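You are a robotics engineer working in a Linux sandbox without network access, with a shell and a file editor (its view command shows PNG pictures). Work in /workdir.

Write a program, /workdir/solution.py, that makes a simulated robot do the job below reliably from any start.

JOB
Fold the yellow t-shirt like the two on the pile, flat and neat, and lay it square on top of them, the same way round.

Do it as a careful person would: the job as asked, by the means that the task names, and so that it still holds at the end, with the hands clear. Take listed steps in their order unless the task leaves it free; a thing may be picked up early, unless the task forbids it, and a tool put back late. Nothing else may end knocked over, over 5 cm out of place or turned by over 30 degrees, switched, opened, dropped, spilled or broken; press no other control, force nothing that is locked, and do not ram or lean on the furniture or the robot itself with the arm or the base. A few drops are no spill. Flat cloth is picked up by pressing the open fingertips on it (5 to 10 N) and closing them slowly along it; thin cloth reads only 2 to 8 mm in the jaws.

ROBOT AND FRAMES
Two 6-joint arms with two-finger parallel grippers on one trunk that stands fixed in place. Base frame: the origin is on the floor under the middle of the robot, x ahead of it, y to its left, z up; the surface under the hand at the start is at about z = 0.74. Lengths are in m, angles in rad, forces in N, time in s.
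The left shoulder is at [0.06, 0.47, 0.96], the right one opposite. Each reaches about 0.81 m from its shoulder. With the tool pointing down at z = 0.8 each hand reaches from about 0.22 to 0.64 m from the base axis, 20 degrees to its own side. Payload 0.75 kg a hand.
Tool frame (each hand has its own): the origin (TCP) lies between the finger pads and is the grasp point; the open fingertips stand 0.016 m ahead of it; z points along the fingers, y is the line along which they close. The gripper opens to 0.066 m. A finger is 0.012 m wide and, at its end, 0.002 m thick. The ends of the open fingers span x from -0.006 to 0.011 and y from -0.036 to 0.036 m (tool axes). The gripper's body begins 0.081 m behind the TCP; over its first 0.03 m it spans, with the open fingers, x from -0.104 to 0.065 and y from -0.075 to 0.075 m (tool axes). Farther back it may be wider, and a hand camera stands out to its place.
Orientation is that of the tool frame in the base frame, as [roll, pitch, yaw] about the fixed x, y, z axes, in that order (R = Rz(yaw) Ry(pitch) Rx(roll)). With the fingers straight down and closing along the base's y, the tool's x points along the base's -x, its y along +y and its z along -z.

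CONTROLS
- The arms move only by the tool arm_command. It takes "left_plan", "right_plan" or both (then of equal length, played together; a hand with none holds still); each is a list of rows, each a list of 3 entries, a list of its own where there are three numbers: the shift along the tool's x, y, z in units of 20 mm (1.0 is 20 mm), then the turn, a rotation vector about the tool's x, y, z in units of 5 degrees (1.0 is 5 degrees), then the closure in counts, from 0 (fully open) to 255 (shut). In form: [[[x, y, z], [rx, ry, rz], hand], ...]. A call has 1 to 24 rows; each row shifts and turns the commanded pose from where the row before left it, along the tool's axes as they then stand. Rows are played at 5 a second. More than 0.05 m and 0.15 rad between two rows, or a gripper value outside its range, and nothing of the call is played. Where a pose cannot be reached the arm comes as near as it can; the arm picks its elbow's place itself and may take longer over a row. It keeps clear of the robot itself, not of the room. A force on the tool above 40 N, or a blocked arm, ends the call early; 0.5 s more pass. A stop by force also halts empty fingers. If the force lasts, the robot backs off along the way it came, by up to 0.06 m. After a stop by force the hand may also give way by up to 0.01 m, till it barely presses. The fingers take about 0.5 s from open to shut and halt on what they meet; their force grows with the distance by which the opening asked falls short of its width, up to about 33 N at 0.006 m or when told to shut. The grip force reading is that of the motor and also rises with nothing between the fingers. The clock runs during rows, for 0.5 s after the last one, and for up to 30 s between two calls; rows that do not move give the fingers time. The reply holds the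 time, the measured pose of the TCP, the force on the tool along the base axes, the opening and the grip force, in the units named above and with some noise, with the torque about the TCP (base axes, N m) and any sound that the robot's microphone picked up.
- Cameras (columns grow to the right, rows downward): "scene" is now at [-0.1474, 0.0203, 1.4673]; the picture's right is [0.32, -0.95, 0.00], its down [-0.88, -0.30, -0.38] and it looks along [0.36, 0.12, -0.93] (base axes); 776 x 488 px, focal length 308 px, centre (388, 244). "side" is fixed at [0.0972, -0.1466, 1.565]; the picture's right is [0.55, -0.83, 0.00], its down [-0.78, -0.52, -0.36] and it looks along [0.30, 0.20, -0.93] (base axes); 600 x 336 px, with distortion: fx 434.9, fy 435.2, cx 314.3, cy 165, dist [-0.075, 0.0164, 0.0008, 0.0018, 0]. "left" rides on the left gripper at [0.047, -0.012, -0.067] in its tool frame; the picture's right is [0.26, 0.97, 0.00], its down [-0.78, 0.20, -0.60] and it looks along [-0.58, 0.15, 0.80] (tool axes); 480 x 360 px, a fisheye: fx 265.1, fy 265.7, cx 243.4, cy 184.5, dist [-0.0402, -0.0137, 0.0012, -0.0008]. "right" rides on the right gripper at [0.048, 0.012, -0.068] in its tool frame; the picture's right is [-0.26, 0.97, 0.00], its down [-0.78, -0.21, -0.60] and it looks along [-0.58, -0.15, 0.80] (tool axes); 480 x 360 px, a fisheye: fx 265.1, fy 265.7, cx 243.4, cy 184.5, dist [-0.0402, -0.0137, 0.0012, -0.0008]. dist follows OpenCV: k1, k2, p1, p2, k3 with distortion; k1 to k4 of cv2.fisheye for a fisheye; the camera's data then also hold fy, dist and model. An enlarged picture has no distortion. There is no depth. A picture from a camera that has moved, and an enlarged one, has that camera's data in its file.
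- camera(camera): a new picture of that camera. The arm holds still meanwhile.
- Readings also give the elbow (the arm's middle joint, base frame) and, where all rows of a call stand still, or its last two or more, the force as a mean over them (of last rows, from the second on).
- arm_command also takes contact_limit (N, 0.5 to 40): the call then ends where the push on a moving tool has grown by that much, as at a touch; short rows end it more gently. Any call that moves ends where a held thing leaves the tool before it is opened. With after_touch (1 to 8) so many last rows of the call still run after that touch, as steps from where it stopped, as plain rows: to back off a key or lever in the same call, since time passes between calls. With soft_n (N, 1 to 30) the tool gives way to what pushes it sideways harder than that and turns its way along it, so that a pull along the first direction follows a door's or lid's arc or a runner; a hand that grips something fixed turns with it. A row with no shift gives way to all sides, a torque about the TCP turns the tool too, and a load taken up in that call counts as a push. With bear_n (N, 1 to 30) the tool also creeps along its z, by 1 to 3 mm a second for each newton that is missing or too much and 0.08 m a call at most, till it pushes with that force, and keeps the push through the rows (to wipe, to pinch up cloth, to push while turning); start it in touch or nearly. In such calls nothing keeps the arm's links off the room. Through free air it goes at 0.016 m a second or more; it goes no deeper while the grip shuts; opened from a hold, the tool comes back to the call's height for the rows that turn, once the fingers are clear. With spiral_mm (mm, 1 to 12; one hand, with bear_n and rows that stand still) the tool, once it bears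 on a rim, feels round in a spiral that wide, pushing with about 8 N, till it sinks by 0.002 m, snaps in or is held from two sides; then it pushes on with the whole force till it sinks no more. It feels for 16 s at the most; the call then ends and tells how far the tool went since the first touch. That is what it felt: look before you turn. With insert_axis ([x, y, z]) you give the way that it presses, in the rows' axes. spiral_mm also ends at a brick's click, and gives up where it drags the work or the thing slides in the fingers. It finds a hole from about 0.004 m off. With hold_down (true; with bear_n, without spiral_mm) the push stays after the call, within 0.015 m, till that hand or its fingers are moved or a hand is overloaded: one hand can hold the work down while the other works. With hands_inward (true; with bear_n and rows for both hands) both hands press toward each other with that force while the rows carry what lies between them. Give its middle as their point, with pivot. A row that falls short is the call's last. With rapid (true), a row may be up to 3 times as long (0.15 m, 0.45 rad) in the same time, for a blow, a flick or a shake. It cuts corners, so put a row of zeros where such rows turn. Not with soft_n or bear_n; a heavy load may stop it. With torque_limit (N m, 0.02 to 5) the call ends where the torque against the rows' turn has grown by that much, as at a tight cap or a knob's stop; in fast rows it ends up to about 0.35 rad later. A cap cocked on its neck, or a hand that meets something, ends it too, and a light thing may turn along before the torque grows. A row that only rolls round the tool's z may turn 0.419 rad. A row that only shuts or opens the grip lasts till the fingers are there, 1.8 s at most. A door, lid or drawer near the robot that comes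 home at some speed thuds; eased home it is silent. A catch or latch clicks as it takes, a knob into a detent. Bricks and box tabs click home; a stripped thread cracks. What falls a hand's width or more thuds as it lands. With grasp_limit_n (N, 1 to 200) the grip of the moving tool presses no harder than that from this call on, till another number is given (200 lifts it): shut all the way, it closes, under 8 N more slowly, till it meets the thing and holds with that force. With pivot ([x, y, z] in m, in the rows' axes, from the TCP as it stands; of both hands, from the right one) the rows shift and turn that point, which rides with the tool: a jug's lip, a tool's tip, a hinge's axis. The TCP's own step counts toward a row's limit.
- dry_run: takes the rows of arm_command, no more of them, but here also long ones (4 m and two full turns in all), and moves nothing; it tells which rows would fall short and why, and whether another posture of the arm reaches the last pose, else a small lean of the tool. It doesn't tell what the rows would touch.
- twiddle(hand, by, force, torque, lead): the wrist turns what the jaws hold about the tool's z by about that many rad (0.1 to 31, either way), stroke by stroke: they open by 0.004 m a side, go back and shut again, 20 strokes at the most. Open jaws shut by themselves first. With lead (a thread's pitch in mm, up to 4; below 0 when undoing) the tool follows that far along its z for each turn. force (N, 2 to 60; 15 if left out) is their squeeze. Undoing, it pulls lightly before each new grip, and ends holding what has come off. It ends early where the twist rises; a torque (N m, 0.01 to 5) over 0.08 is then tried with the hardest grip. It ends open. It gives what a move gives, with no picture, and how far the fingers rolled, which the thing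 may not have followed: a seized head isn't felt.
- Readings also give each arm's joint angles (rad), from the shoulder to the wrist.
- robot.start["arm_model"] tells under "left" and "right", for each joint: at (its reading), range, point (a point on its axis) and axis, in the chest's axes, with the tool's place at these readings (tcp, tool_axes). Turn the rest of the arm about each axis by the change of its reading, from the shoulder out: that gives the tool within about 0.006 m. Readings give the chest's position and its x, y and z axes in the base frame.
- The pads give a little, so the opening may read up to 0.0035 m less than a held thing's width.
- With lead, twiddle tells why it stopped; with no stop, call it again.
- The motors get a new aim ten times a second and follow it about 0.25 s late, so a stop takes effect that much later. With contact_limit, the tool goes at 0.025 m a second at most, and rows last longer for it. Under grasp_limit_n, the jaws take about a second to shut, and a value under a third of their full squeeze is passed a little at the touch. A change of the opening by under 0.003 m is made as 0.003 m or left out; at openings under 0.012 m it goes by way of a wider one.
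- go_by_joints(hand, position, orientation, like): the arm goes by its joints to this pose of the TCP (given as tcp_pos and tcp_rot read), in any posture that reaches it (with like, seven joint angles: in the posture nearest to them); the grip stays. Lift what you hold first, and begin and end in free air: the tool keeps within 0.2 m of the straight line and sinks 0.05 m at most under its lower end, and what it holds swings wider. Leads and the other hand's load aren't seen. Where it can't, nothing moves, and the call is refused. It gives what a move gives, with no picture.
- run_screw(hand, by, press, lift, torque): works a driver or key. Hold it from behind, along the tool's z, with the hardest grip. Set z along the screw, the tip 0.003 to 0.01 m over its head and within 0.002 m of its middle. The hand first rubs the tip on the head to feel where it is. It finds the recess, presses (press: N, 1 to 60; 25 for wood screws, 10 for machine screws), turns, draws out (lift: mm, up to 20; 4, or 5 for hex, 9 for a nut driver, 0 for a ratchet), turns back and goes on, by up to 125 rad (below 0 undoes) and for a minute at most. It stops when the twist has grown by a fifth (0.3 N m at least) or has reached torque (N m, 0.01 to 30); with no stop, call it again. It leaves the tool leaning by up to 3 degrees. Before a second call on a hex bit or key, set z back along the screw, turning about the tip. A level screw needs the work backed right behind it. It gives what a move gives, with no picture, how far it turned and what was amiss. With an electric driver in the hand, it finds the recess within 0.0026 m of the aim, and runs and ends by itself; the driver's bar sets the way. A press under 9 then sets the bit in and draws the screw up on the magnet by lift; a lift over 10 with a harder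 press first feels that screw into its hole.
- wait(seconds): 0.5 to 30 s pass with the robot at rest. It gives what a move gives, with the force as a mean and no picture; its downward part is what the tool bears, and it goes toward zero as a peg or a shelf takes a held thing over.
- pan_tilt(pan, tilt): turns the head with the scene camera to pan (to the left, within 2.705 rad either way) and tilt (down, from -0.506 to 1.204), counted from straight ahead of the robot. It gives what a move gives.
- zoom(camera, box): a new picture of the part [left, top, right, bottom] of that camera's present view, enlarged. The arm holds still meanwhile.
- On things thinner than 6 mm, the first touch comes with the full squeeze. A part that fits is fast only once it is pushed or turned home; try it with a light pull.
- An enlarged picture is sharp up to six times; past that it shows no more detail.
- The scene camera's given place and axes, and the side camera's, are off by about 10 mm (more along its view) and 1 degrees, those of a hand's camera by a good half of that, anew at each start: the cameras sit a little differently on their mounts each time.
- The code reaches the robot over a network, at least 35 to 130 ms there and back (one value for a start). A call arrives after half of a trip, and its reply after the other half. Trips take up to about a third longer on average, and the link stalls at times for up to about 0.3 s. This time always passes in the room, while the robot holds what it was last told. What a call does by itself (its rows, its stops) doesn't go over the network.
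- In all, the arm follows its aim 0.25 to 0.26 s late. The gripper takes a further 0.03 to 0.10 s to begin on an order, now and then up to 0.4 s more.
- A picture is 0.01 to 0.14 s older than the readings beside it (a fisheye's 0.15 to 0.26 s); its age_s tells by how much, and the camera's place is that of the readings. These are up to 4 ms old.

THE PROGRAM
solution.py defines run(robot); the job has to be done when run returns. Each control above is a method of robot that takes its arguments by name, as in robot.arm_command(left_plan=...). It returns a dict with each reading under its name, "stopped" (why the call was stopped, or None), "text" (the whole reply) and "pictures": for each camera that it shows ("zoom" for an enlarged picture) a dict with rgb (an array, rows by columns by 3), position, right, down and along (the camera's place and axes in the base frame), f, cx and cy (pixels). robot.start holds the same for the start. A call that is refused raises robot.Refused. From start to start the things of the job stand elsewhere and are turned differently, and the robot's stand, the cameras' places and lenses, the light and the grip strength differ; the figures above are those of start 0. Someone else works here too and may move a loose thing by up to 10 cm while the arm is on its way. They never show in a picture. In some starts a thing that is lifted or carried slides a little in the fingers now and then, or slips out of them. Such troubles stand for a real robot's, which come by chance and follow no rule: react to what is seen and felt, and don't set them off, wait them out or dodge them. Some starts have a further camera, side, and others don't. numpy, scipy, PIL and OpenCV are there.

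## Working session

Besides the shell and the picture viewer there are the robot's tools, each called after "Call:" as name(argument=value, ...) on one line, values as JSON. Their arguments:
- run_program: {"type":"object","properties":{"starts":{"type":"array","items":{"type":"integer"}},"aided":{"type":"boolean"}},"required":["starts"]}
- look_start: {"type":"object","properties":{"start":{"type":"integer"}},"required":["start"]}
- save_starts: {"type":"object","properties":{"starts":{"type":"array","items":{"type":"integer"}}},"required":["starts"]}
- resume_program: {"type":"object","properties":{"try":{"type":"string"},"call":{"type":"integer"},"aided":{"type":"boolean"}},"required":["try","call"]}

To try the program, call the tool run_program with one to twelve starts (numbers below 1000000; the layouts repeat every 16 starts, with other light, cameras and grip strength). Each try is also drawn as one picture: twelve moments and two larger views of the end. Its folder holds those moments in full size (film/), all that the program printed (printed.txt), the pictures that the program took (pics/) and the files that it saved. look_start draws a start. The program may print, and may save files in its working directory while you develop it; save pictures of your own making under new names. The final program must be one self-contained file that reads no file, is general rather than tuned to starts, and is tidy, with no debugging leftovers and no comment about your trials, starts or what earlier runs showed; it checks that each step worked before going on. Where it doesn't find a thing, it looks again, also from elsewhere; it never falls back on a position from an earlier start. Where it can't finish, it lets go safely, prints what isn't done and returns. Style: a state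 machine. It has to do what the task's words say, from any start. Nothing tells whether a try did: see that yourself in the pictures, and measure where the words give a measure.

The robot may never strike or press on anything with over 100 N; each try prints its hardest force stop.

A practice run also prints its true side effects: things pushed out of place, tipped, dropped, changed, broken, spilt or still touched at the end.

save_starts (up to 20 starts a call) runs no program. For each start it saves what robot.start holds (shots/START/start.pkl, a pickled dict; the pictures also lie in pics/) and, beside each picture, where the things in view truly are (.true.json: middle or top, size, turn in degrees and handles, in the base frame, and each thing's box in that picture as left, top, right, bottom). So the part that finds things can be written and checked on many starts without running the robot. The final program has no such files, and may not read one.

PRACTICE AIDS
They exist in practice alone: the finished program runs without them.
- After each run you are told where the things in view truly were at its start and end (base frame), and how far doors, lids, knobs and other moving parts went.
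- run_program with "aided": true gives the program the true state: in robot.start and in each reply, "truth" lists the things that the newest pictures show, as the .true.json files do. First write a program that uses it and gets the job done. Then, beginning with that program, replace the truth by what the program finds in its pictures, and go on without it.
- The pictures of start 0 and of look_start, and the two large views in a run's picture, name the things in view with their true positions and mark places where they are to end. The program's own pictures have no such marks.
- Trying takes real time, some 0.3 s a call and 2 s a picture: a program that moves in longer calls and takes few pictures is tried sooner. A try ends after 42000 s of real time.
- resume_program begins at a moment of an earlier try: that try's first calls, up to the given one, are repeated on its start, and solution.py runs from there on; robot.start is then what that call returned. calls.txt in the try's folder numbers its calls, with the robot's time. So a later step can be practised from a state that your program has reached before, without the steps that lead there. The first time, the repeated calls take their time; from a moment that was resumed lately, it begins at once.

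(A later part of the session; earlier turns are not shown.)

```bash
cd /workdir; cat dev/src/f_machine.py
```

```text
# ---------------------------------------------------------------- the job

PARKED = {"left": Waypoint(at([0.24, 0.5], 0.27), tool_rotation(-0.7, 0.3)),
          "right": Waypoint(at([0.24, -0.5], 0.27), tool_rotation(0.7, 0.3))}
PRESS = 0.011
CLOSING_ROWS = 5
SLEEVE_SPAN = 0.39
PUSHING_PITCH = 0.5


def letting_go(tip, way, sweep=0.025, opening=0.022):
    """Waypoints that open the fingers a little, stroke the pinched edge flat along way, and rise."""
    return [Waypoint(tip + np.r_[way * sweep * share, rise], None, opening)
            for share, rise in ((0.15, 0.0), (0.45, 0.0), (0.8, 0.0), (1.0, 0.01), (1.0, 0.04), (1.0, 0.08))]


class Folder:
    """The state machine: each state is a method that returns the next one."""

    def __init__(self, robot):
        self.robot = robot
        self.arms = Arms(robot)
        self.correction = np.zeros(6)
        self.overview = self.table = self.pile = self.shirt = self.frame = self.home = None

    # ------------------------------------------------------------ looking

    def zoom(self, corners):
        """An enlarged picture that holds these points."""
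        view = View(self.overview, self.correction)
        pixels = view.pixel(corners)
        limit = np.array(view.rgb.shape[1::-1]) - 1
        box = np.r_[np.clip(pixels.min(0), 0, limit - 20), np.clip(pixels.max(0), 20, limit)]
        picture = self.robot.zoom(camera="scene", box=[int(edge) for edge in box])["pictures"]["zoom"]
        return View(picture, self.correction)

    def zoom_on(self, centre, half, height=0.0):
        return self.zoom([at(centre + half * np.array([i, j]), height) for i in (-1, 1) for j in (-1, 1)])

    def zoom_on_table(self):
        return self.zoom([at([x, y], 0.0) for x, y in ((0.35, 0.66), (0.35, -0.66), (0.12, 0.0), (1.0, 0.0))])

    def park(self, hands=HANDS, opening=0.032):
        routes = {}
        for hand in hands:
            tip = self.arms.aim[hand].tip
            routes[hand] = [Waypoint(at(tip, max(tip[2] - TABLE_Z, 0.1))), PARKED[hand]._replace(opening=opening)]
        self.arms.move(routes)

    def see_pile(self, wide):
        rough = find_pile(wide, [0.5, 0.0], 0.65, 0.003)
        pile = rough and find_pile(self.zoom_on(rough.frame.origin, 0.16, 0.03), rough.frame.origin, 0.17, 0.00125)
        if not pile:
            raise StepFailed("the pile is not in view")
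        self.pile = pile

    def look(self, height=0.004):
        """Takes the hands out of the way and finds the shirt anew."""
        self.park()
        wide = self.zoom_on_table()
        outline = Shirt(Plan(wide, [0.5, 0.0], 0.65, 0.004, height)).outline
        centre, half = (outline.min(0) + outline.max(0)) / 2, np.ptp(outline, axis=0).max() / 2 + 0.05
        self.shirt = Shirt(Plan(self.zoom_on(centre, half - 0.02, height), centre, half, 0.00125, height))
        show(self)  #D
        return wide

    # ------------------------------------------------------------ handling

    def pinch(self, grips, level=0.0):
        """Pinches up the cloth on the table or on the pile, and returns where the fingers met."""
        chosen = choose_postures(grips, self.pile, level)
        if not chosen:
            raise StepFailed("the shirt lies out of reach")
        log("   pinch", *[f"{h} meet {grips[h].meet} place {p.place} cost {p.cost:.2f} fingers {p.rot.apply(UP)} y {p.rot.apply([0, 1, 0])}" for h, p in chosen.items()])  #D
        self.arms.move({hand: [Waypoint(at(place, level + 0.09), rot, grips[hand].width),
                               Waypoint(at(place, level + 0.045), rot)] for hand, (_, place, rot) in chosen.items()})
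        old = self.shirt.plan
        view = self.zoom_on(old.centre, old.count * old.cell)
        if self.shirt.has_moved(Plan(view, old.centre, old.count * old.cell, 0.002, level + 0.004)):
            raise StepFailed("the shirt was moved")
        drift = {hand: 0.7 * self.arms.lag(hand)[:2] for hand in grips}
        tipped = {hand: grip.width / 2 * np.sin(grip.roll) for hand, grip in grips.items()}
        self.arms.move({hand: [Waypoint(at(chosen[hand].place - drift[hand], level + tipped[hand] + rise))
                               for rise in (0.016, 0.005, -0.002)] for hand in grips})
        routes = {}
        for hand, grip in grips.items():
            start = self.arms.aim[hand].tip
            low = self.arms.measured(hand).tip[2] - PRESS
            routes[hand] = [Waypoint(np.r_[start[:2], low])] * 3
            for share in np.linspace(0, 1, CLOSING_ROWS + 1)[1:]:
                xy = start[:2] + (grip.meet - chosen[hand].place) * share
                routes[hand].append(Waypoint(np.r_[xy, low + (0.003 - tipped[hand]) * share], None, grip.width * (1 - share)))
            routes[hand].append(Waypoint(at(xy, level + 0.03), None, 0.0))
        if STUDY: self.arms.move({h: r[:1] for h, r in routes.items()}); [keep(self.robot.camera(camera=h)["pictures"][h]["rgb"], "down") for h in grips]; routes = {h: r[3:] for h, r in routes.items()}  #D
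        try:
            self.arms.move(routes)
        except StepFailed:
            self.arms.move({hand: [Waypoint(self.arms.aim[hand].tip + 0.002 * UP, None, 0.0), route[-1]]
                            for hand, route in routes.items()})
        if STUDY: [keep(self.robot.camera(camera=h)["pictures"][h]["rgb"], "shut") for h in grips]  #D
        self.check_hold(grips)
        return {hand: grip.meet for hand, grip in grips.items()}

    def check_hold(self, hands):
        for hand in hands:
            if self.arms.measured(hand).opening < 0.0006:
                raise StepFailed(f"the {hand} hand holds no cloth")

    def carry(self, frame, span, path, slope=0.0):
        """Both hands, span apart across a frame's axis, go through (v, height) along it."""
        routes = {}
        for (hand, side), own in zip(sides_for(frame.v).items(), SIDES):
            rot = tool_rotation(angle_of(-side * frame.u) + own * 0.17, 0.35)
            routes[hand] = [Waypoint(at(frame.world([side * span / 2, v]), height + own * slope), rot) for v, height in path]
        self.arms.move(routes)
        self.check_hold(HANDS)

    def stretch(self, spot, v, span):
        """Draws the hands apart till the shirt is taut between them, and returns how far apart they are."""
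        for span in np.r_[np.arange(span, SLEEVE_SPAN - 0.01, 0.03), SLEEVE_SPAN]:
            self.carry(spot, span, [(v, 0.34)])
            if self.arms.span() < span - 0.024:
                return self.arms.span() + 0.01
        return span

    def lift(self, hands, height):
        self.arms.move({hand: [Waypoint(at(self.arms.aim[hand].tip, height))] for hand in hands})

    def let_go(self, ways):
        self.arms.move({hand: letting_go(self.arms.aim[hand].tip, way) for hand, way in ways.items()})

    def for_both(self, grips):
        """Two grips, each given to the hand that is better placed for it."""
        choices = [dict(zip(HANDS, order)) for order in (grips, grips[::-1])]
        choices = [c for c in choices if (c["left"].meet - c["right"].meet)[1] > -0.03]
        rated = [(choose_postures(choice, self.pile), choice) for choice in choices]
        rated = [(cost_of(postures.values()), choice) for postures, choice in rated if postures]
        if not rated:
            raise StepFailed("the shirt lies out of reach")
        return min(rated, key=lambda item: item[0])[1]

    def see_hanging(self):
        """The shirt as it hangs, drawn on the level of the hands."""
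        tips = np.array([self.arms.measured(hand).tip for hand in HANDS])
        middle, across = tips.mean(0), unit(tips[0] - tips[1]) * 0.3
        view = self.zoom([middle + across, middle - across, middle + 0.08 * UP, middle - 0.42 * UP])
        keep(view.rgb, "hang"); self.hangs = getattr(self, "hangs", []) + [(view.picture, tips)]  #D
        return Shirt(Plan(view, middle[:2] - [0.08, 0.0], 0.32, 0.002, middle[2] - TABLE_Z))

    # ------------------------------------------------------------ states

    def sight_fingertips(self, wide, clearance, x, half):
        """Shows both shut hands to the camera against bare table, near x and half to each side."""
        middles = np.array([[x + dx, y] for dx in np.arange(0, 0.11, 0.02) for y in (0.03, 0.07, -0.02, -0.07, -0.12)])
        tips = np.array([[at(middle + [0, side * half], 0.12) for side in SIDES] for middle in middles])
        bare = np.minimum(clearance(wide.place(wide.pixel(tips), 0.0)).min(1), 0.06)
        reach = np.min([best_margin(hand, tips[:, i, :2], 0.0) for i, hand in enumerate(HANDS)], 0)
        tips = tips[(bare + np.minimum(reach - 0.02, 0) * 10).argmax()]
        self.arms.move({hand: [Waypoint(tip, tool_rotation(-side * 1.25, 0.6), 0.0)] for hand, side, tip in zip(HANDS, SIDES, tips)})
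        view = self.zoom_on(tips.mean(0)[:2], half + 0.1, 0.12)
        pixels = {hand: find_fingertip(view, self.arms.measured(hand)) for hand in HANDS}
        return [(hand, self.arms.measured(hand).tip, view.picture, pixel) for hand, pixel in pixels.items() if pixel is not None]

    def survey(self):
        """Finds the table, then sets the camera right by where it sees the fingertips."""
        self.robot.pan_tilt(pan=0.0, tilt=HEAD_TILT)
        self.park(opening=0.0)
        self.overview = self.robot.camera(camera="scene")["pictures"]["scene"]
        wide = self.zoom_on_table()
        plan = Plan(wide, [0.5, 0.0], 0.65, 0.004, 0.0)
        table = find_table(plan)
        if table is None:
            raise StepFailed("the table is not in view")
        room = plan.cell * ndimage.distance_transform_edt(plan.fill(table) & (yellow_mask(plan) + blue_mask(plan) == 0))
        sightings = []
        for x, half in ((0.52, 0.11), (0.36, 0.13), (0.45, 0.09), (0.3, 0.1)):
            sightings += self.sight_fingertips(wide, lambda xy: plan.read(room, xy), x, half)
            solution = solve_camera(sightings)
            if solution:
                self.correction, offsets = solution
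                self.arms.shift_readings(offsets)
                self.table = View(wide.picture, self.correction).place(wide.pixel([at(corner, 0.0) for corner in table]), 0.0)
                return self.assess
        raise StepFailed("the fingertips were not seen clearly")

    def assess(self):
        """Chooses the next step by how the shirt lies."""
        self.see_pile(self.look())
        hem = self.shirt.match(HEM_PATTERN)
        log(f"   hem {hem.score:.2f} area {self.shirt.area:.3f} print", self.shirt.shows_print, "frame", hem.frame.origin, hem.frame.v)  #D
        if hem.score > 0.7 and self.shirt.area > 0.06:
            collar = self.shirt.collar(hem.frame)
            log(f"   collar {collar.score:.4f} at", hem.frame.local(collar.frame.origin), collar.frame.v)  #D
            self.frame, self.collar = hem.frame, collar.frame
            return self.hang_by_crease if collar.score > 0.005 and self.shirt.shows_print else self.hang_by_hem
        self.frame, score = self.shirt.match(UPPER_PATTERN)
        log(f"   upper {score:.2f}")  #D
        return self.hang_by_sleeves if score > 0.53 and self.shirt.area > 0.05 else self.open_heap

    def open_heap(self):
        """Takes the shirt by its two far ends."""
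        self.pinch(self.for_both([end_grip(*end) for end in self.shirt.far_ends()]))
        return self.spread

    def hang_by_sleeves(self):
        """Takes the shirt by the ends of its sleeves."""
        ends = [self.shirt.sleeve_end(self.frame, side) for side in SIDES]
        self.pinch(self.for_both([edge_grip(end, self.shirt.way_out(end)) for end in ends]))
        return self.spread

    def spread(self):
        """Lets the shirt hang between the hands till it has fallen open, and lays it down away from the robot."""
        spot = opening_spot(self.table, self.pile, SLEEVE_SPAN)
        log("   spot", spot.origin, spot.v)  #D
        span = np.clip(np.linalg.norm(self.arms.aim["left"].tip - self.arms.aim["right"].tip), 0.24, SLEEVE_SPAN)
        self.lift(HANDS, 0.13)
        self.carry(spot, span, [(-0.25, 0.3)])
        for slope in (0.13, -0.13, None):
            span = self.stretch(spot, -0.25, span)
            self.see_hanging()  #D
            if span > SLEEVE_SPAN - 0.035 or slope is None:
                break
            self.carry(spot, 0.16, [(-0.2, 0.36)])
            self.carry(spot, 0.16, [(-0.2, 0.36)] + [(-0.15, 0.39), (-0.24, 0.33)] * 3, slope * 0.7)
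            span = 0.24
        self.spot, self.span = spot, span
        return self.lay_open

    def lay_open(self):
        """Lays the body down away from the robot, then draws back, which turns the collar out from under it."""
        spot = self.spot
        self.carry(spot, self.span, LAY_OPEN)
        self.let_go({"left": spot.u, "right": -spot.u})
        return self.assess

    def hang_by_hem(self):
        """Hangs the shirt from the corners of its hem and lays it down on its back."""
        frame = self.frame
        held = self.pinch(self.for_both([edge_grip(frame.world([side * HEM_GRIP, LENGTH]), frame.v) for side in SIDES]))
        span = np.linalg.norm(held["left"] - held["right"]) + 0.004
        self.lift(HANDS, 0.1)
        spot = hem_spot(self.table, self.pile, 0.0)
        self.carry(spot, span, [(0.06, 0.3), (0.08, 0.43)])
        if not self.see_hanging().shows_print:
            spot = hem_spot(self.table, self.pile, np.pi)
        log("   spot", spot.origin, spot.v, span)  #D
        end = LENGTH - 0.02
        self.carry(spot, span, [(-0.02, 0.41), (-0.02, 0.38), (0.035, 0.33), (end - 0.03, 0.04), (end, 0.015)])
        self.let_go({hand: spot.v for hand in HANDS})
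        return self.assess

    def crease_grips(self, side, collar_hand, hem_hand):
        grips = {}
        for hand, frame, end, u, depth in zip((collar_hand, hem_hand), (self.collar, self.frame), (-1, 1), CREASES, CREASE_DEPTHS):
            place = frame.world([side * u, self.shirt.end_edge(frame, end, side * u) - end * depth])
            grips[hand] = ridge_grip(place, -side * frame.u, RIDGE_WIDTH, CREASE_SLACK)
        return grips

    def hang_by_crease(self):
        """Takes the shirt at both ends of the line along which one side is to be folded under."""
        options = []
        for side, hands in itertools.product(SIDES, (HANDS, HANDS[::-1])):
            grips = self.crease_grips(side, *hands)
            postures = choose_postures(grips, self.pile)
            if postures and (grips["left"].meet - grips["right"].meet)[1] > -0.1:
                spot, cost = strip_spot(self.table, self.pile, side, *hands)
                log("   option", side, hands[0], f"{cost_of(postures.values()):.2f} {cost:.2f}", spot.origin, spot.v)  #D
                options.append((cost_of(postures.values()) + 10 * cost, side, grips, spot))
        if not options:
            raise StepFailed("the shirt lies out of reach")
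        _, self.side, grips, self.spot = min(options, key=lambda option: option[0])
        self.pinch(grips)
        turn = Rotation.from_rotvec(UP * wrap(angle_of(self.spot.v) - angle_of(self.frame.v)))
        self.rots = {hand: turn * self.arms.aim[hand].rot for hand in grips}
        self.span, self.early, self.higher = CREASE_SPAN, np.array(EARLY), np.array(HIGHER)
        return self.stretch_crease

    def along_crease(self, path, speed=0.24):
        """The hands at the crease's ends go through (u, height); u is given for both or for each, toward their side."""
        routes = {}
        for i, (hand, end) in enumerate(zip(self.rots, (-1, 1))):
            v = CREASE_MIDDLE + end * self.span / 2
            routes[hand] = [Waypoint(at(self.spot.world([self.side * np.broadcast_to(u, 2)[i], v]), np.broadcast_to(height, 2)[i]), self.rots[hand])
                            for u, height in path]
        self.arms.move(routes, speed)
        self.check_hold(HANDS)

    def stretch_crease(self):
        """Lets the shirt hang from the crease and draws that taut."""
        self.lift(HANDS, 0.08)
        self.along_crease([(0.04, 0.2), TUCK[0]])
        while self.arms.span() > self.span - TAUT and self.span < LENGTH - 0.02:
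            self.span += 0.014
            self.along_crease(TUCK[:1])
        log("   span", self.arms.span(), "asked", self.span)  #D
        keep(self.zoom_on(self.spot.world([0, .2]), .2, .2).rgb, "crease")  #D
        return self.tuck_sides

    def held_widths(self):
        """How far the fold on the strip's other side lies from each of the hands that hold the crease."""
        centre = self.spot.world([0.0, LENGTH / 2])
        plan = Plan(self.zoom_on(centre, 0.22), centre, 0.26, 0.002, 0.006)
        tips = self.spot.local([self.arms.measured(hand).tip for hand in self.rots])
        fold = far_fold(plan, self.spot, -self.side, tips[:, 1])
        keep(plan.rgb, "held"); log("   held", tips[:, 0], fold, self.side * (tips[:, 0] - fold))  #D
        return self.side * (tips[:, 0] - fold)

    def tuck_sides(self):
        """Lays the far side down, the body over it, and the held side under the body."""
        self.along_crease([(np.add(u, self.early), np.add(height, self.higher)) for u, height in TUCK[:4]] + TUCK[4:], 0.18)
        self.held_widths()  #D
        self.let_go({hand: unit(end * self.spot.v + OUTWARD * self.side * self.spot.u) for hand, end in zip(self.rots, (-1, 1))})
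        return self.check_strip

    def check_strip(self):
        self.see_pile(self.look(0.008))
        box = Box(self.shirt.outline, self.spot.v)
        self.frame = Frame(box.frame.world([0.0, box.frame.local(box.outline)[:, 1].min()]), box.frame.v)
        log("   strip", box.size, self.frame.origin, self.frame.v, "ends", *[f"{self.shirt.end_edge(self.frame, e, 0.0):.3f}" for e in (-1, 1)])  #D
        for side in SIDES: log("   edge", side, (1000 * self.shirt.side_edge(self.frame, side, 0.04, 0.37)[::3]).round())  #D
        c = self.shirt.collar(self.frame); log("   strip collar", c.score, self.frame.local(c.frame.origin), "print", self.frame.local(self.shirt.print_centre))  #D
        return self.take_strip if laying_margin(self.pile.frame) > 0 else self.fetch_pile

    def push_pile(self, box, shift):
        """Slides the pile along its own cross axis with the open fingertips of the nearer hand, low on its side."""
        way = unit(shift)
        face = box.frame.origin - way * (self.pile.size[0] / 2 + 0.004)
        hand = min(HANDS, key=lambda hand: np.linalg.norm(box.frame.origin - SHOULDER[hand][:2]))
        yaw = azimuth(hand, face) + wrap(angle_of(way) - azimuth(hand, face))
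        start, end = face - 0.05 * way, face + shift
        self.arms.move({hand: [Waypoint(at(start, 0.2), tool_rotation((yaw + azimuth(hand, face)) / 2, PUSHING_PITCH), 0.06),
                               Waypoint(at(start, 0.11), tool_rotation(yaw, PUSHING_PITCH)), Waypoint(at(start, 0.02))]})
        self.arms.move({hand: [Waypoint(at(place, 0.007)) for place in (start + 0.01 * way, end, end)]}, 0.08)
        keep(self.zoom_on(box.frame.origin + shift, 0.2, 0.03).rgb, "pushed")  #D
        self.arms.move({hand: [Waypoint(at(end - 0.04 * way, 0.025)), Waypoint(at(end - 0.05 * way, 0.11)),
                               Waypoint(at(end - 0.05 * way, 0.2), tool_rotation((yaw + azimuth(hand, face)) / 2, PUSHING_PITCH))]})

    def fetch_pile(self):
        """Slides the pile to where both hands reach over it."""
        self.home = self.home or self.pile.frame
        self.push_pile(self.pile, fetching_shift(self.table, self.pile))
        return self.check_strip

    def return_pile(self):
        """Slides the pile back to where it stood."""
        frame = self.pile.frame
        self.push_pile(self.pile, frame.u * frame.local(self.home.origin)[0])
        self.home = None
        self.look(PILE_HEIGHT + PACKET_HEIGHT / 2)
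        return None

    def take_strip(self):
        """Takes the strip by both sides at half its length."""
        frame, grips = self.frame, {}
        for hand, side in sides_for(frame.v).items():
            edge = self.shirt.side_edge(frame, side, HALF_LENGTH - 0.01, HALF_LENGTH + 0.01).mean()
            grips[hand] = ridge_grip(frame.world([side * (edge - SIDE_DEPTH), HALF_LENGTH]), frame.v, FOLD_WIDTH, FOLD_SLACK)
        held = self.pinch(grips)
        self.span = np.linalg.norm(held["left"] - held["right"]) + 0.012
        return self.lay_on_pile

    def lay_on_pile(self):
        """Lifts the strip, so that it hangs folded in half, and lays it on the pile, collar first."""
        pile = self.pile.frame
        turn = Rotation.from_rotvec(UP * wrap(angle_of(pile.v) - angle_of(self.frame.v)))
        rots = {hand: turn * self.arms.aim[hand].rot for hand in HANDS}
        laying = {hand: [Waypoint(at(pile.world([side * self.span / 2, v]), PILE_HEIGHT + height), rots[hand]) for v, height in STACK]
                  for hand, side in sides_for(pile.v).items()}
        self.lift(HANDS, 0.27)
        keep(self.zoom_on(self.frame.world([0, .2]), 0.14, 0.17).rgb, "packet")  #D
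        self.arms.move({hand: route[:1] for hand, route in laying.items()})
        keep(self.zoom_on(pile.origin, 0.16, 0.15).rgb, "over")  #D
        self.check_hold(HANDS)
        self.arms.move({hand: route[1:] for hand, route in laying.items()}, 0.15)
        keep(self.zoom_on(pile.origin, 0.15, 0.06).rgb, "laid")  #D
        self.arms.move({hand: letting_go(self.arms.aim[hand].tip, side * pile.u, 0.045, 0.03) for hand, side in sides_for(pile.v).items()})
        return self.check_pile

    def check_pile(self):
        self.look(PILE_HEIGHT + PACKET_HEIGHT / 2)
        box = Box(true_outline(self.shirt.plan, self.shirt.outline, PACKET_HEIGHT), self.pile.frame.v)
        points = self.pile.frame.local(box.outline)
        log("   result size", box.size, "off", self.pile.frame.local(box.frame.origin), "turn", np.degrees(wrap(angle_of(box.frame.v) - angle_of(self.pile.frame.v))), points.min(0), points.max(0), "pile", self.pile.size)  #D
        log_packet(self)  #D
        return self.return_pile if self.home else None

    def recover(self):
        """Lays down what a hand still holds, drawing it out over the table, and lets go."""
        holding = [hand for hand in HANDS if self.arms.aim[hand].opening < 0.003 and self.arms.measured(hand).opening > 0.0006]
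        for hand in HANDS:
            if hand not in holding:
                self.arms.move({hand: [Waypoint(None, None, 0.032)]})
                self.park([hand])
        if holding:
            self.arms.move({hand: [Waypoint(at(self.arms.aim[hand].tip, 0.04)), Waypoint(None, None, 0.032)] for hand in holding})
        return self.assess if self.table is not None else self.survey

    def run(self, state=None):
        state, failures = state or self.survey, 0
        for _ in range(30):
            try:
                checkpoint(self, state)  #D
                state = state()
            except StepFailed as failure:
                log("   FAILED", failure)  #D
                failures += 1
                state = self.recover if failures < 4 else None
            if state is None:
                return


def run(robot):
    Folder(robot).run()
```

```bash
cd /workdir; cat dev/show.sh dev/rows.py dev/pick.py dev/off.py; cat dev/mock.py
```

```text
#!/bin/bash
# show.sh RUN : short logs of all its starts
for d in /workdir/runs/$1_*; do echo "=== ${d##*/}"; grep -v "^  \. " $d/log.txt | grep -v "pinch left\|pinch right\|truth look\|  option\|  spot" | sed 's/ real=[0-9]*//; s/^STATE /|/; s/  */ /g' | cut -c1-300 | tr '\n' ' ' | sed 's/|assess/\n|assess/g; s/|check_/\n|check_/g; s/|stretch/\n|stretch/g'; echo; done
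"""rows.py RUN size tag,tag,... : one row a start, the last picture of each tag ('+tag' = first)"""
import sys,cv2,glob,numpy as np
S=int(sys.argv[2]); R=[]
for d in sorted(sum([glob.glob(f'/workdir/runs/{r}' if '_' in r else f'/workdir/runs/{r}_*') for r in sys.argv[1].split(',')],[])):
    T=[]
    for tag in sys.argv[3].split(','):
        fs=sorted(glob.glob(d+f'/v*_{tag.lstrip("+")}.jpg')); o=np.zeros((S,S,3),np.uint8)
        if fs:
            f=fs[0 if tag[0]=='+' else -1]; im=cv2.imread(f); k=min(S/im.shape[1],S/im.shape[0]); im=cv2.resize(im,None,fx=k,fy=k,interpolation=cv2.INTER_AREA)[:S,:S]; o[:im.shape[0],:im.shape[1]]=im
            cv2.putText(o,d.split('/')[-1].replace('start','')+' '+f.split('/')[-1][1:-4],(3,13),0,.42,(255,0,0),1)
        T.append(o)
    R.append(np.hstack(T))
cv2.imwrite('/workdir/tmp/a.jpg',np.vstack(R))
"""pick.py cols size run:i,j,k ...  -> tmp/a.jpg"""
import sys,cv2,glob,numpy as np
cols,S=int(sys.argv[1]),int(sys.argv[2]); T=[]
for a in sys.argv[3:]:
    r,ids=a.split(':')
    for d in sorted(glob.glob(f'/workdir/runs/{r}')):
        fs=sorted(glob.glob(d+'/v[0-9]*.jpg'))
        sel=[f for f in fs if any((i.isdigit() and int(i)==int(f.split('/')[-1][1:3])) or (not i.isdigit() and i in f.split('/')[-1]) for i in ids.split(','))]
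        for f in sel:
            im=cv2.imread(f); k=min(S/im.shape[1],S/im.shape[0]); im=cv2.resize(im,None,fx=k,fy=k,interpolation=cv2.INTER_AREA)[:S,:S]
            o=np.zeros((S,S,3),np.uint8); o[:im.shape[0],:im.shape[1]]=im
            cv2.putText(o,d.split('/')[-1].replace('start','')+' '+f.split('/')[-1][1:-4],(3,13),0,.42,(255,0,0),1); T.append(o)
T+=[T[0]*0]*(-len(T)%cols)
cv2.imwrite('/workdir/tmp/a.jpg',np.vstack([np.hstack(T[i:i+cols]) for i in range(0,len(T),cols)]))
import sys,os; sys.path.insert(0,'/workdir/dev'); os.chdir('/workdir/tmp')
from sol import *
import pickle,json,glob,re
def loadpic(f):
    j=json.load(open(f[:-4]+'.json'))
    j={k:(np.array(v) if isinstance(v,list) else v) for k,v in j.items()}; j['rgb']=cv2.imread(f)[:,:,::-1].copy(); return j
def zooms(run): return sorted(glob.glob(f'/workdir/runs/{run}/pics/*zoom.png'))
def draw(im,P,xy,c,closed=True): cv2.polylines(im,[np.round(P.pixel(xy)).astype(np.int32)],closed,c,1)
def dots(im,P,xy,c,r=2):
    for p in np.round(P.pixel(np.reshape(xy,(-1,2)))).astype(int): cv2.circle(im,tuple(int(v) for v in p),r,c,-1)
def sheet(T,n,f='a.jpg'):
    h=max(t.shape[0] for t in T); w=max(t.shape[1] for t in T); T=[np.pad(t,((0,h-t.shape[0]),(0,w-t.shape[1]),(0,0))) for t in T]; T+=[T[0]*0]*(-len(T)%n)
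    cv2.imwrite('/workdir/tmp/'+f,np.vstack([np.hstack(T[i:i+n]) for i in range(0,len(T),n)]))
def ck(run,n):
    m=object.__new__(Folder); m.robot=None; restore(m,f'/workdir/runs/{run}/ck{n:03d}.pkl'); return m
def cks(run): return [int(f[-7:-4]) for f in sorted(glob.glob(f'/workdir/runs/{run}/ck*.pkl'))]
"""kinematic mock: checks row limits, reach and python errors; the shirt is a polygon set by state"""
import sys; sys.path.insert(0,'/workdir/dev')
from off import *
import sol
HALF=np.array([(.025,.004),(.046,0),(.056,.011),(.14,.048),(.215,.1),(.18,.165),(.145,.165),(.145,.385)]); FOLD=np.array([(.025,.009),(.046,0),(.056,.013),(.074,.03),(.08,.385)])
CORN=np.vstack([HALF[:-1],[(.085,.385)]]); MIRROR=int(os.environ.get('MIRROR',0))
def shape(a,b): return np.vstack([a,b[::-1]*[-1,1]])
UPS=np.array([(.025,.009),(.046,0),(.056,.013),(.13,.035),(.215,.04),(.19,.11),(.145,.11),(.145,.31)])
CAM=dict(position=np.array([-.119,0,1.493]),right=np.array([0,-1.,0]),down=np.array([-.7513,0,-.66]),along=np.array([.66,0,-.7513]),f=308.,cx=388.,cy=244.)
class Mock:
    Refused=Exception
    def __init__(s,n):
        s.table,s.pile,s.poly=pickle.load(open('layouts.pkl','rb'))[n]; s.h=.004; s.print=None; s.t=0
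        s.p={h:np.array([.33,y,1.02]) for h,y in zip(HANDS,(.11,-.15))}; s.R={h:tool_rotation(0) for h in HANDS}; s.o={h:.066 for h in HANDS}; s.start=s.reply(); s.worst=1; s.gap=1; s.hit={}
    def reply(s,**k):
        r=dict(stopped=None,text='',time_s=round(s.t,1),**k)
        for h in HANDS: r.update({h+'_tcp_pos':s.p[h].copy(),h+'_tcp_rot':s.R[h].as_euler('xyz'),h+'_opening':max(s.o[h],.003),h+'_ft_force':[0,0,0]})
        return r
    def pan_tilt(s,**k): return s.reply()
    def wait(s,seconds): return s.reply()
    def arm_command(s,**k):
        plans={h:k[h+'_plan'] for h in HANDS if h+'_plan' in k}; n=len(list(plans.values())[0]); assert n<=24 and all(len(p)==n for p in plans.values()); s.t+=.2*n+.6; m=3 if k.get('rapid') else 1
        for i in range(n):
            for h,p in plans.items():
                d,w,g=p[i]; assert np.linalg.norm(d)*.02<=.05*m and np.linalg.norm(w)*np.radians(5)<=.15*m and 0<=g<=255,(d,w,g)
                s.p[h]=s.p[h]+s.R[h].apply(d)*.02; s.R[h]=s.R[h]*Rotation.from_rotvec(np.array(w)*np.radians(5)); s.o[h]=.066*(1-g/255)
                s.worst=min(s.worst,reach_margin(h,s.tip(h),s.R[h]))
                H=hand_points(s.tip(h),s.R[h]); box=Box(s.pile,[1,0]).corners()
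                for name,d in(('deck',np.minimum(DECK_X-H[:,0],DECK_Z-H[:,2]).max()),('table',(TABLE_Z-H[:,2]).max()),('pile',np.minimum(depth_in(box,H),TABLE_Z+.045-H[:,2]).max())):
                    if d>0: s.hit[name,s.state,h]=round(max(s.hit.get((name,s.state,h),0),d),3)
            s.gap=min(s.gap,hands_gap(*[(s.tip(h),s.R[h]) for h in HANDS]))
        return s.reply()
    def tip(s,h): return s.p[h]+s.R[h].apply(FINGERTIP)
    def render(s,c):
        c=dict(c,rgb=np.full((488,776,3),(70,50,45),np.uint8)); v=View(c)
        def fill(P,col): cv2.fillPoly(c['rgb'],[np.round(v.pixel(P)*16).astype(np.int32)],col,cv2.LINE_AA,4)
        fill([at(p,0) for p in s.table],(200,155,110)); fill([at(p,.03) for p in s.pile],(90,125,175)); B=Box(s.pile,[-1,0]).frame; fill([at(B.world([.04*np.cos(a),-.085+.04*np.sin(a)]),.03) for a in np.linspace(0,np.pi,9)],(70,100,150)); fill([at(p,s.h) for p in s.poly],(215,180,55))
        if s.print is not None: fill([at(s.print+.02*heading(a),s.h) for a in range(6)],(50,60,130))
        for h in HANDS:
            if s.o[h]<.001 and s.state=='survey': fill(s.tip(h)+s.R[h].apply([[0,0,0],[0,.04,-.07],[0,-.04,-.07]]),(40,40,40))
        return c
    def camera(s,camera): return s.reply(pictures={'scene':s.render(CAM)})
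    def zoom(s,camera,box):
        k=min(776/(box[2]-box[0]),488/(box[3]-box[1])); return s.reply(pictures={'zoom':s.render(dict(CAM,f=308*k,cx=388+(388-(box[0]+box[2])/2)*k,cy=244+(244-(box[1]+box[3])/2)*k))})
def play(n):
    sol.TAUT=-1
    r=Mock(n); r.state=None; seq=[]
    def ck(m,state):
        prev,new=r.state,state.__name__; r.state=m.state_name=new; seq.append(new); log('STATE',new,r.t)
        if new=='recover': raise StopIteration
        if new=='tuck_sides': m.span=.35
        if prev=='lay_open':
            f=Frame(m.spot.world([0,.06]),-m.spot.v); H=HALF.copy(); H[-1,1]=.27
            if MIRROR: f=hem_spot(m.table,m.pile,0.); H=HALF
            r.poly=f.world(shape(H,H)); r.print=f.world([0,.08])
        if prev=='stretch_crease': r.f=m.spot; r.poly=r.f.world(shape(FOLD,FOLD)); r.print=r.f.world([0,.08])
        if prev=='fetch_pile': r.pile=r.pile+fetching_shift(m.table,m.pile); print('  shift',fetching_shift(m.table,m.pile))
        if prev=='lay_on_pile': r.poly=r.pile; r.h=.05; r.print=None
    sol.checkpoint=ck; c=Counted(r)
    try: Folder(c).run()
    except StopIteration: pass
    print(n,f't={r.t:.0f} reach {r.worst:.4f} gap {r.gap:.3f}',' '.join(x[:6] for x in seq[5:]),r.hit, np.round(getattr(r,'f',Frame([0,0],[1,0])).origin,2),np.round(getattr(r,'f',Frame([0,0],[1,0])).v,2))
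if __name__=='__main__':
    sol.keep=lambda *a,**k:None
    Folder.see_hanging=lambda m:type('S',(),{'shows_print':MIRROR})
    for a in sys.argv[1:]:
        if '=' in a: k,v=a.split('='); setattr(sol,k,eval(v) if v[0] in 'TF0123456789.' else v)
        else: open('log.txt','a').write(f'=== {a}\n'); play(int(a))
```

```bash
cd /workdir; python3 dev/rows.py 020_start20,020_start53,020_start54,020_start56,020_start57 300 crease,held,check_strip,packet,laid,check_pile; grep -h "TRUE on pile\|held \|   strip\|   edge\|packet edges" runs/020_start{20,53,54,56,57}/log.txt | cut -c1-330
```

```text
   held [0.074 0.073] [-0.075 -0.086] [0.148 0.159]
   strip [0.173 0.368] [0.653 0.121] [-1.    -0.026] ends 0.012 0.377
   edge 1 [80. 79. 82. 84. 83. 84. 85. 87. 87. 86. 84. 89.]
   edge -1 [70. 78. 82. 80. 84. 87. 86. 86. 86. 86. 87. 88.]
   strip collar 0.009867690667412951 [0.027 0.001] print [0.018 0.102]
   TRUE on pile: corners [[91.0, 93.0], [93.0, -91.0], [-115.0, -64.0], [-88.0, 96.0]] centre [2. 9.] neck [  17. -101.] own [[-78.0, -62.0], [111.0, -59.0], [-21.0, -55.0], [-27.0, -57.0]] top 0.822 pile [0.399, -0.245, 0.77] -92.0
   packet edges L [111. 109. 104.  96.  93.  89.  88.  87.] R [ 98. 109. 104. 101.  99.  96.  93.  90.] ends [[-96, -97, -100], [92, 99, 96]] print [ 12. -11.]
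   held [0.076 0.074] [-0.069 -0.088] [0.145 0.162]
   strip [0.178 0.375] [0.625 0.106] [-1.     0.017] ends 0.012 0.385
   edge 1 [82. 84. 85. 86. 86. 85. 86. 88. 88. 89. 91. 91.]
   edge -1 [80. 85. 87. 86. 86. 87. 88. 89. 88. 89. 90. 90.]
   strip collar 0.010593879593626076 [0.02  0.001] print [0.008 0.099]
   strip [0.178 0.375] [0.624 0.106] [-1.     0.017] ends 0.012 0.385
   edge 1 [83. 84. 85. 86. 86. 85. 86. 88. 88. 89. 91. 91.]
   edge -1 [80. 85. 88. 86. 86. 87. 88. 89. 88. 89. 90. 90.]
   strip collar 0.010696962055378761 [0.019 0.   ] print [0.008 0.098]
   TRUE on pile: corners [[-90.0, 100.0], [88.0, 89.0], [102.0, -79.0], [-100.0, -66.0]] centre [-0. 10.] neck [ 13. -91.] own [[-92.0, -57.0], [85.0, -69.0], [-5.0, -41.0], [-13.0, -31.0]] top 0.817 pile [0.395, -0.239, 0.77] -83.0
   packet edges L [ 96. 109. 110. 108. 105. 102.  99.  95.] R [110. 110. 109. 107. 103. 100.  99.  96.] ends [[-85, -89, -106], [99, 101, 91]] print [15. -9.]
   TRUE on pile: corners [[-91.0, 100.0], [87.0, 89.0], [103.0, -79.0], [-99.0, -67.0]] centre [-1. 10.] neck [ 14. -92.] own [[-91.0, -58.0], [85.0, -69.0], [-6.0, -42.0], [-14.0, -31.0]] top 0.817 pile [0.406, -0.279, 0.77] -80.0
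   held [0.072 0.073] [-0.065 -0.114] [0.136 0.187]
   strip [0.184 0.371] [0.642 0.107] [-0.996  0.087] ends 0.015 0.384
   edge 1 [82. 85. 87. 89. 89. 89. 89. 90. 91. 92. 94. 95.]
   edge -1 [75. 80. 82. 82. 81. 85. 88. 88. 89. 92. 93. 94.]
   strip collar 0.010378422836076168 [0.018 0.003] print [0.01 0.1 ]
   TRUE on pile: corners [[96.0, 96.0], [108.0, -78.0], [-107.0, -50.0], [-85.0, 101.0]] centre [10. 13.] neck [ 18. -94.] own [[-61.0, -61.0], [100.0, -56.0], [2.0, -43.0], [-37.0, -52.0]] top 0.815 pile [0.403, -0.187, 0.77] -103.0
   packet edges L [ 87.  99. 104. 104.  99.  90.  92.  92.] R [109. 112. 111. 109. 106. 104. 102.  99.] ends [[-86, -92, -104], [98, 102, 101]] print [11.  0.]
   held [0.076 0.074] [-0.086 -0.061] [0.162 0.135]
   strip [0.177 0.375] [0.652 0.107] [-1.     0.026] ends 0.018 0.386
   edge 1 [87. 86. 88. 89. 89. 88. 87. 88. 89. 89. 87. 85.]
   edge -1 [74. 83. 89. 90. 89. 89. 85. 85. 81. 76. 69. 65.]
   strip collar 0.009426632691309242 [0.028 0.008] print [0.012 0.102]
   packet edges L [ 94.  97. 108. 111. 110. 104. 105. 100.] R [92. 95. 97. 96. 89. 88. 87. 84.] ends [[-104, -114, -106], [89, 93, 80]] print [  7. -15.]
   held [0.075 0.073] [-0.075 -0.086] [0.15 0.16]
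   strip [0.178 0.366] [0.643 0.113] [-1.     0.009] ends 0.018 0.382
   edge 1 [84. 81. 84. 87. 87. 87. 87. 89. 89. 89. 90. 86.]
   edge -1 [83. 85. 85. 81. 83. 86. 88. 89. 88. 89. 90. 90.]
   strip collar 0.009828970359417112 [0.018 0.005] print [0.011 0.105]
   TRUE on pile: corners [[-94.0, 88.0], [93.0, 87.0], [107.0, -77.0], [-107.0, -56.0]] centre [2. 5.] neck [ 19. -98.] own [[-65.0, -63.0], [103.0, -67.0], [-15.0, -40.0], [-19.0, -52.0]] top 0.823 pile [0.375, -0.293, 0.77] -79.0
   packet edges L [101. 102. 100. 100. 100. 100.  99.  97.] R [110. 111. 109. 106. 106. 102. 100. 100.] ends [[-91, -97, -104], [88, 93, 87]] print [ 17. -13.]
```

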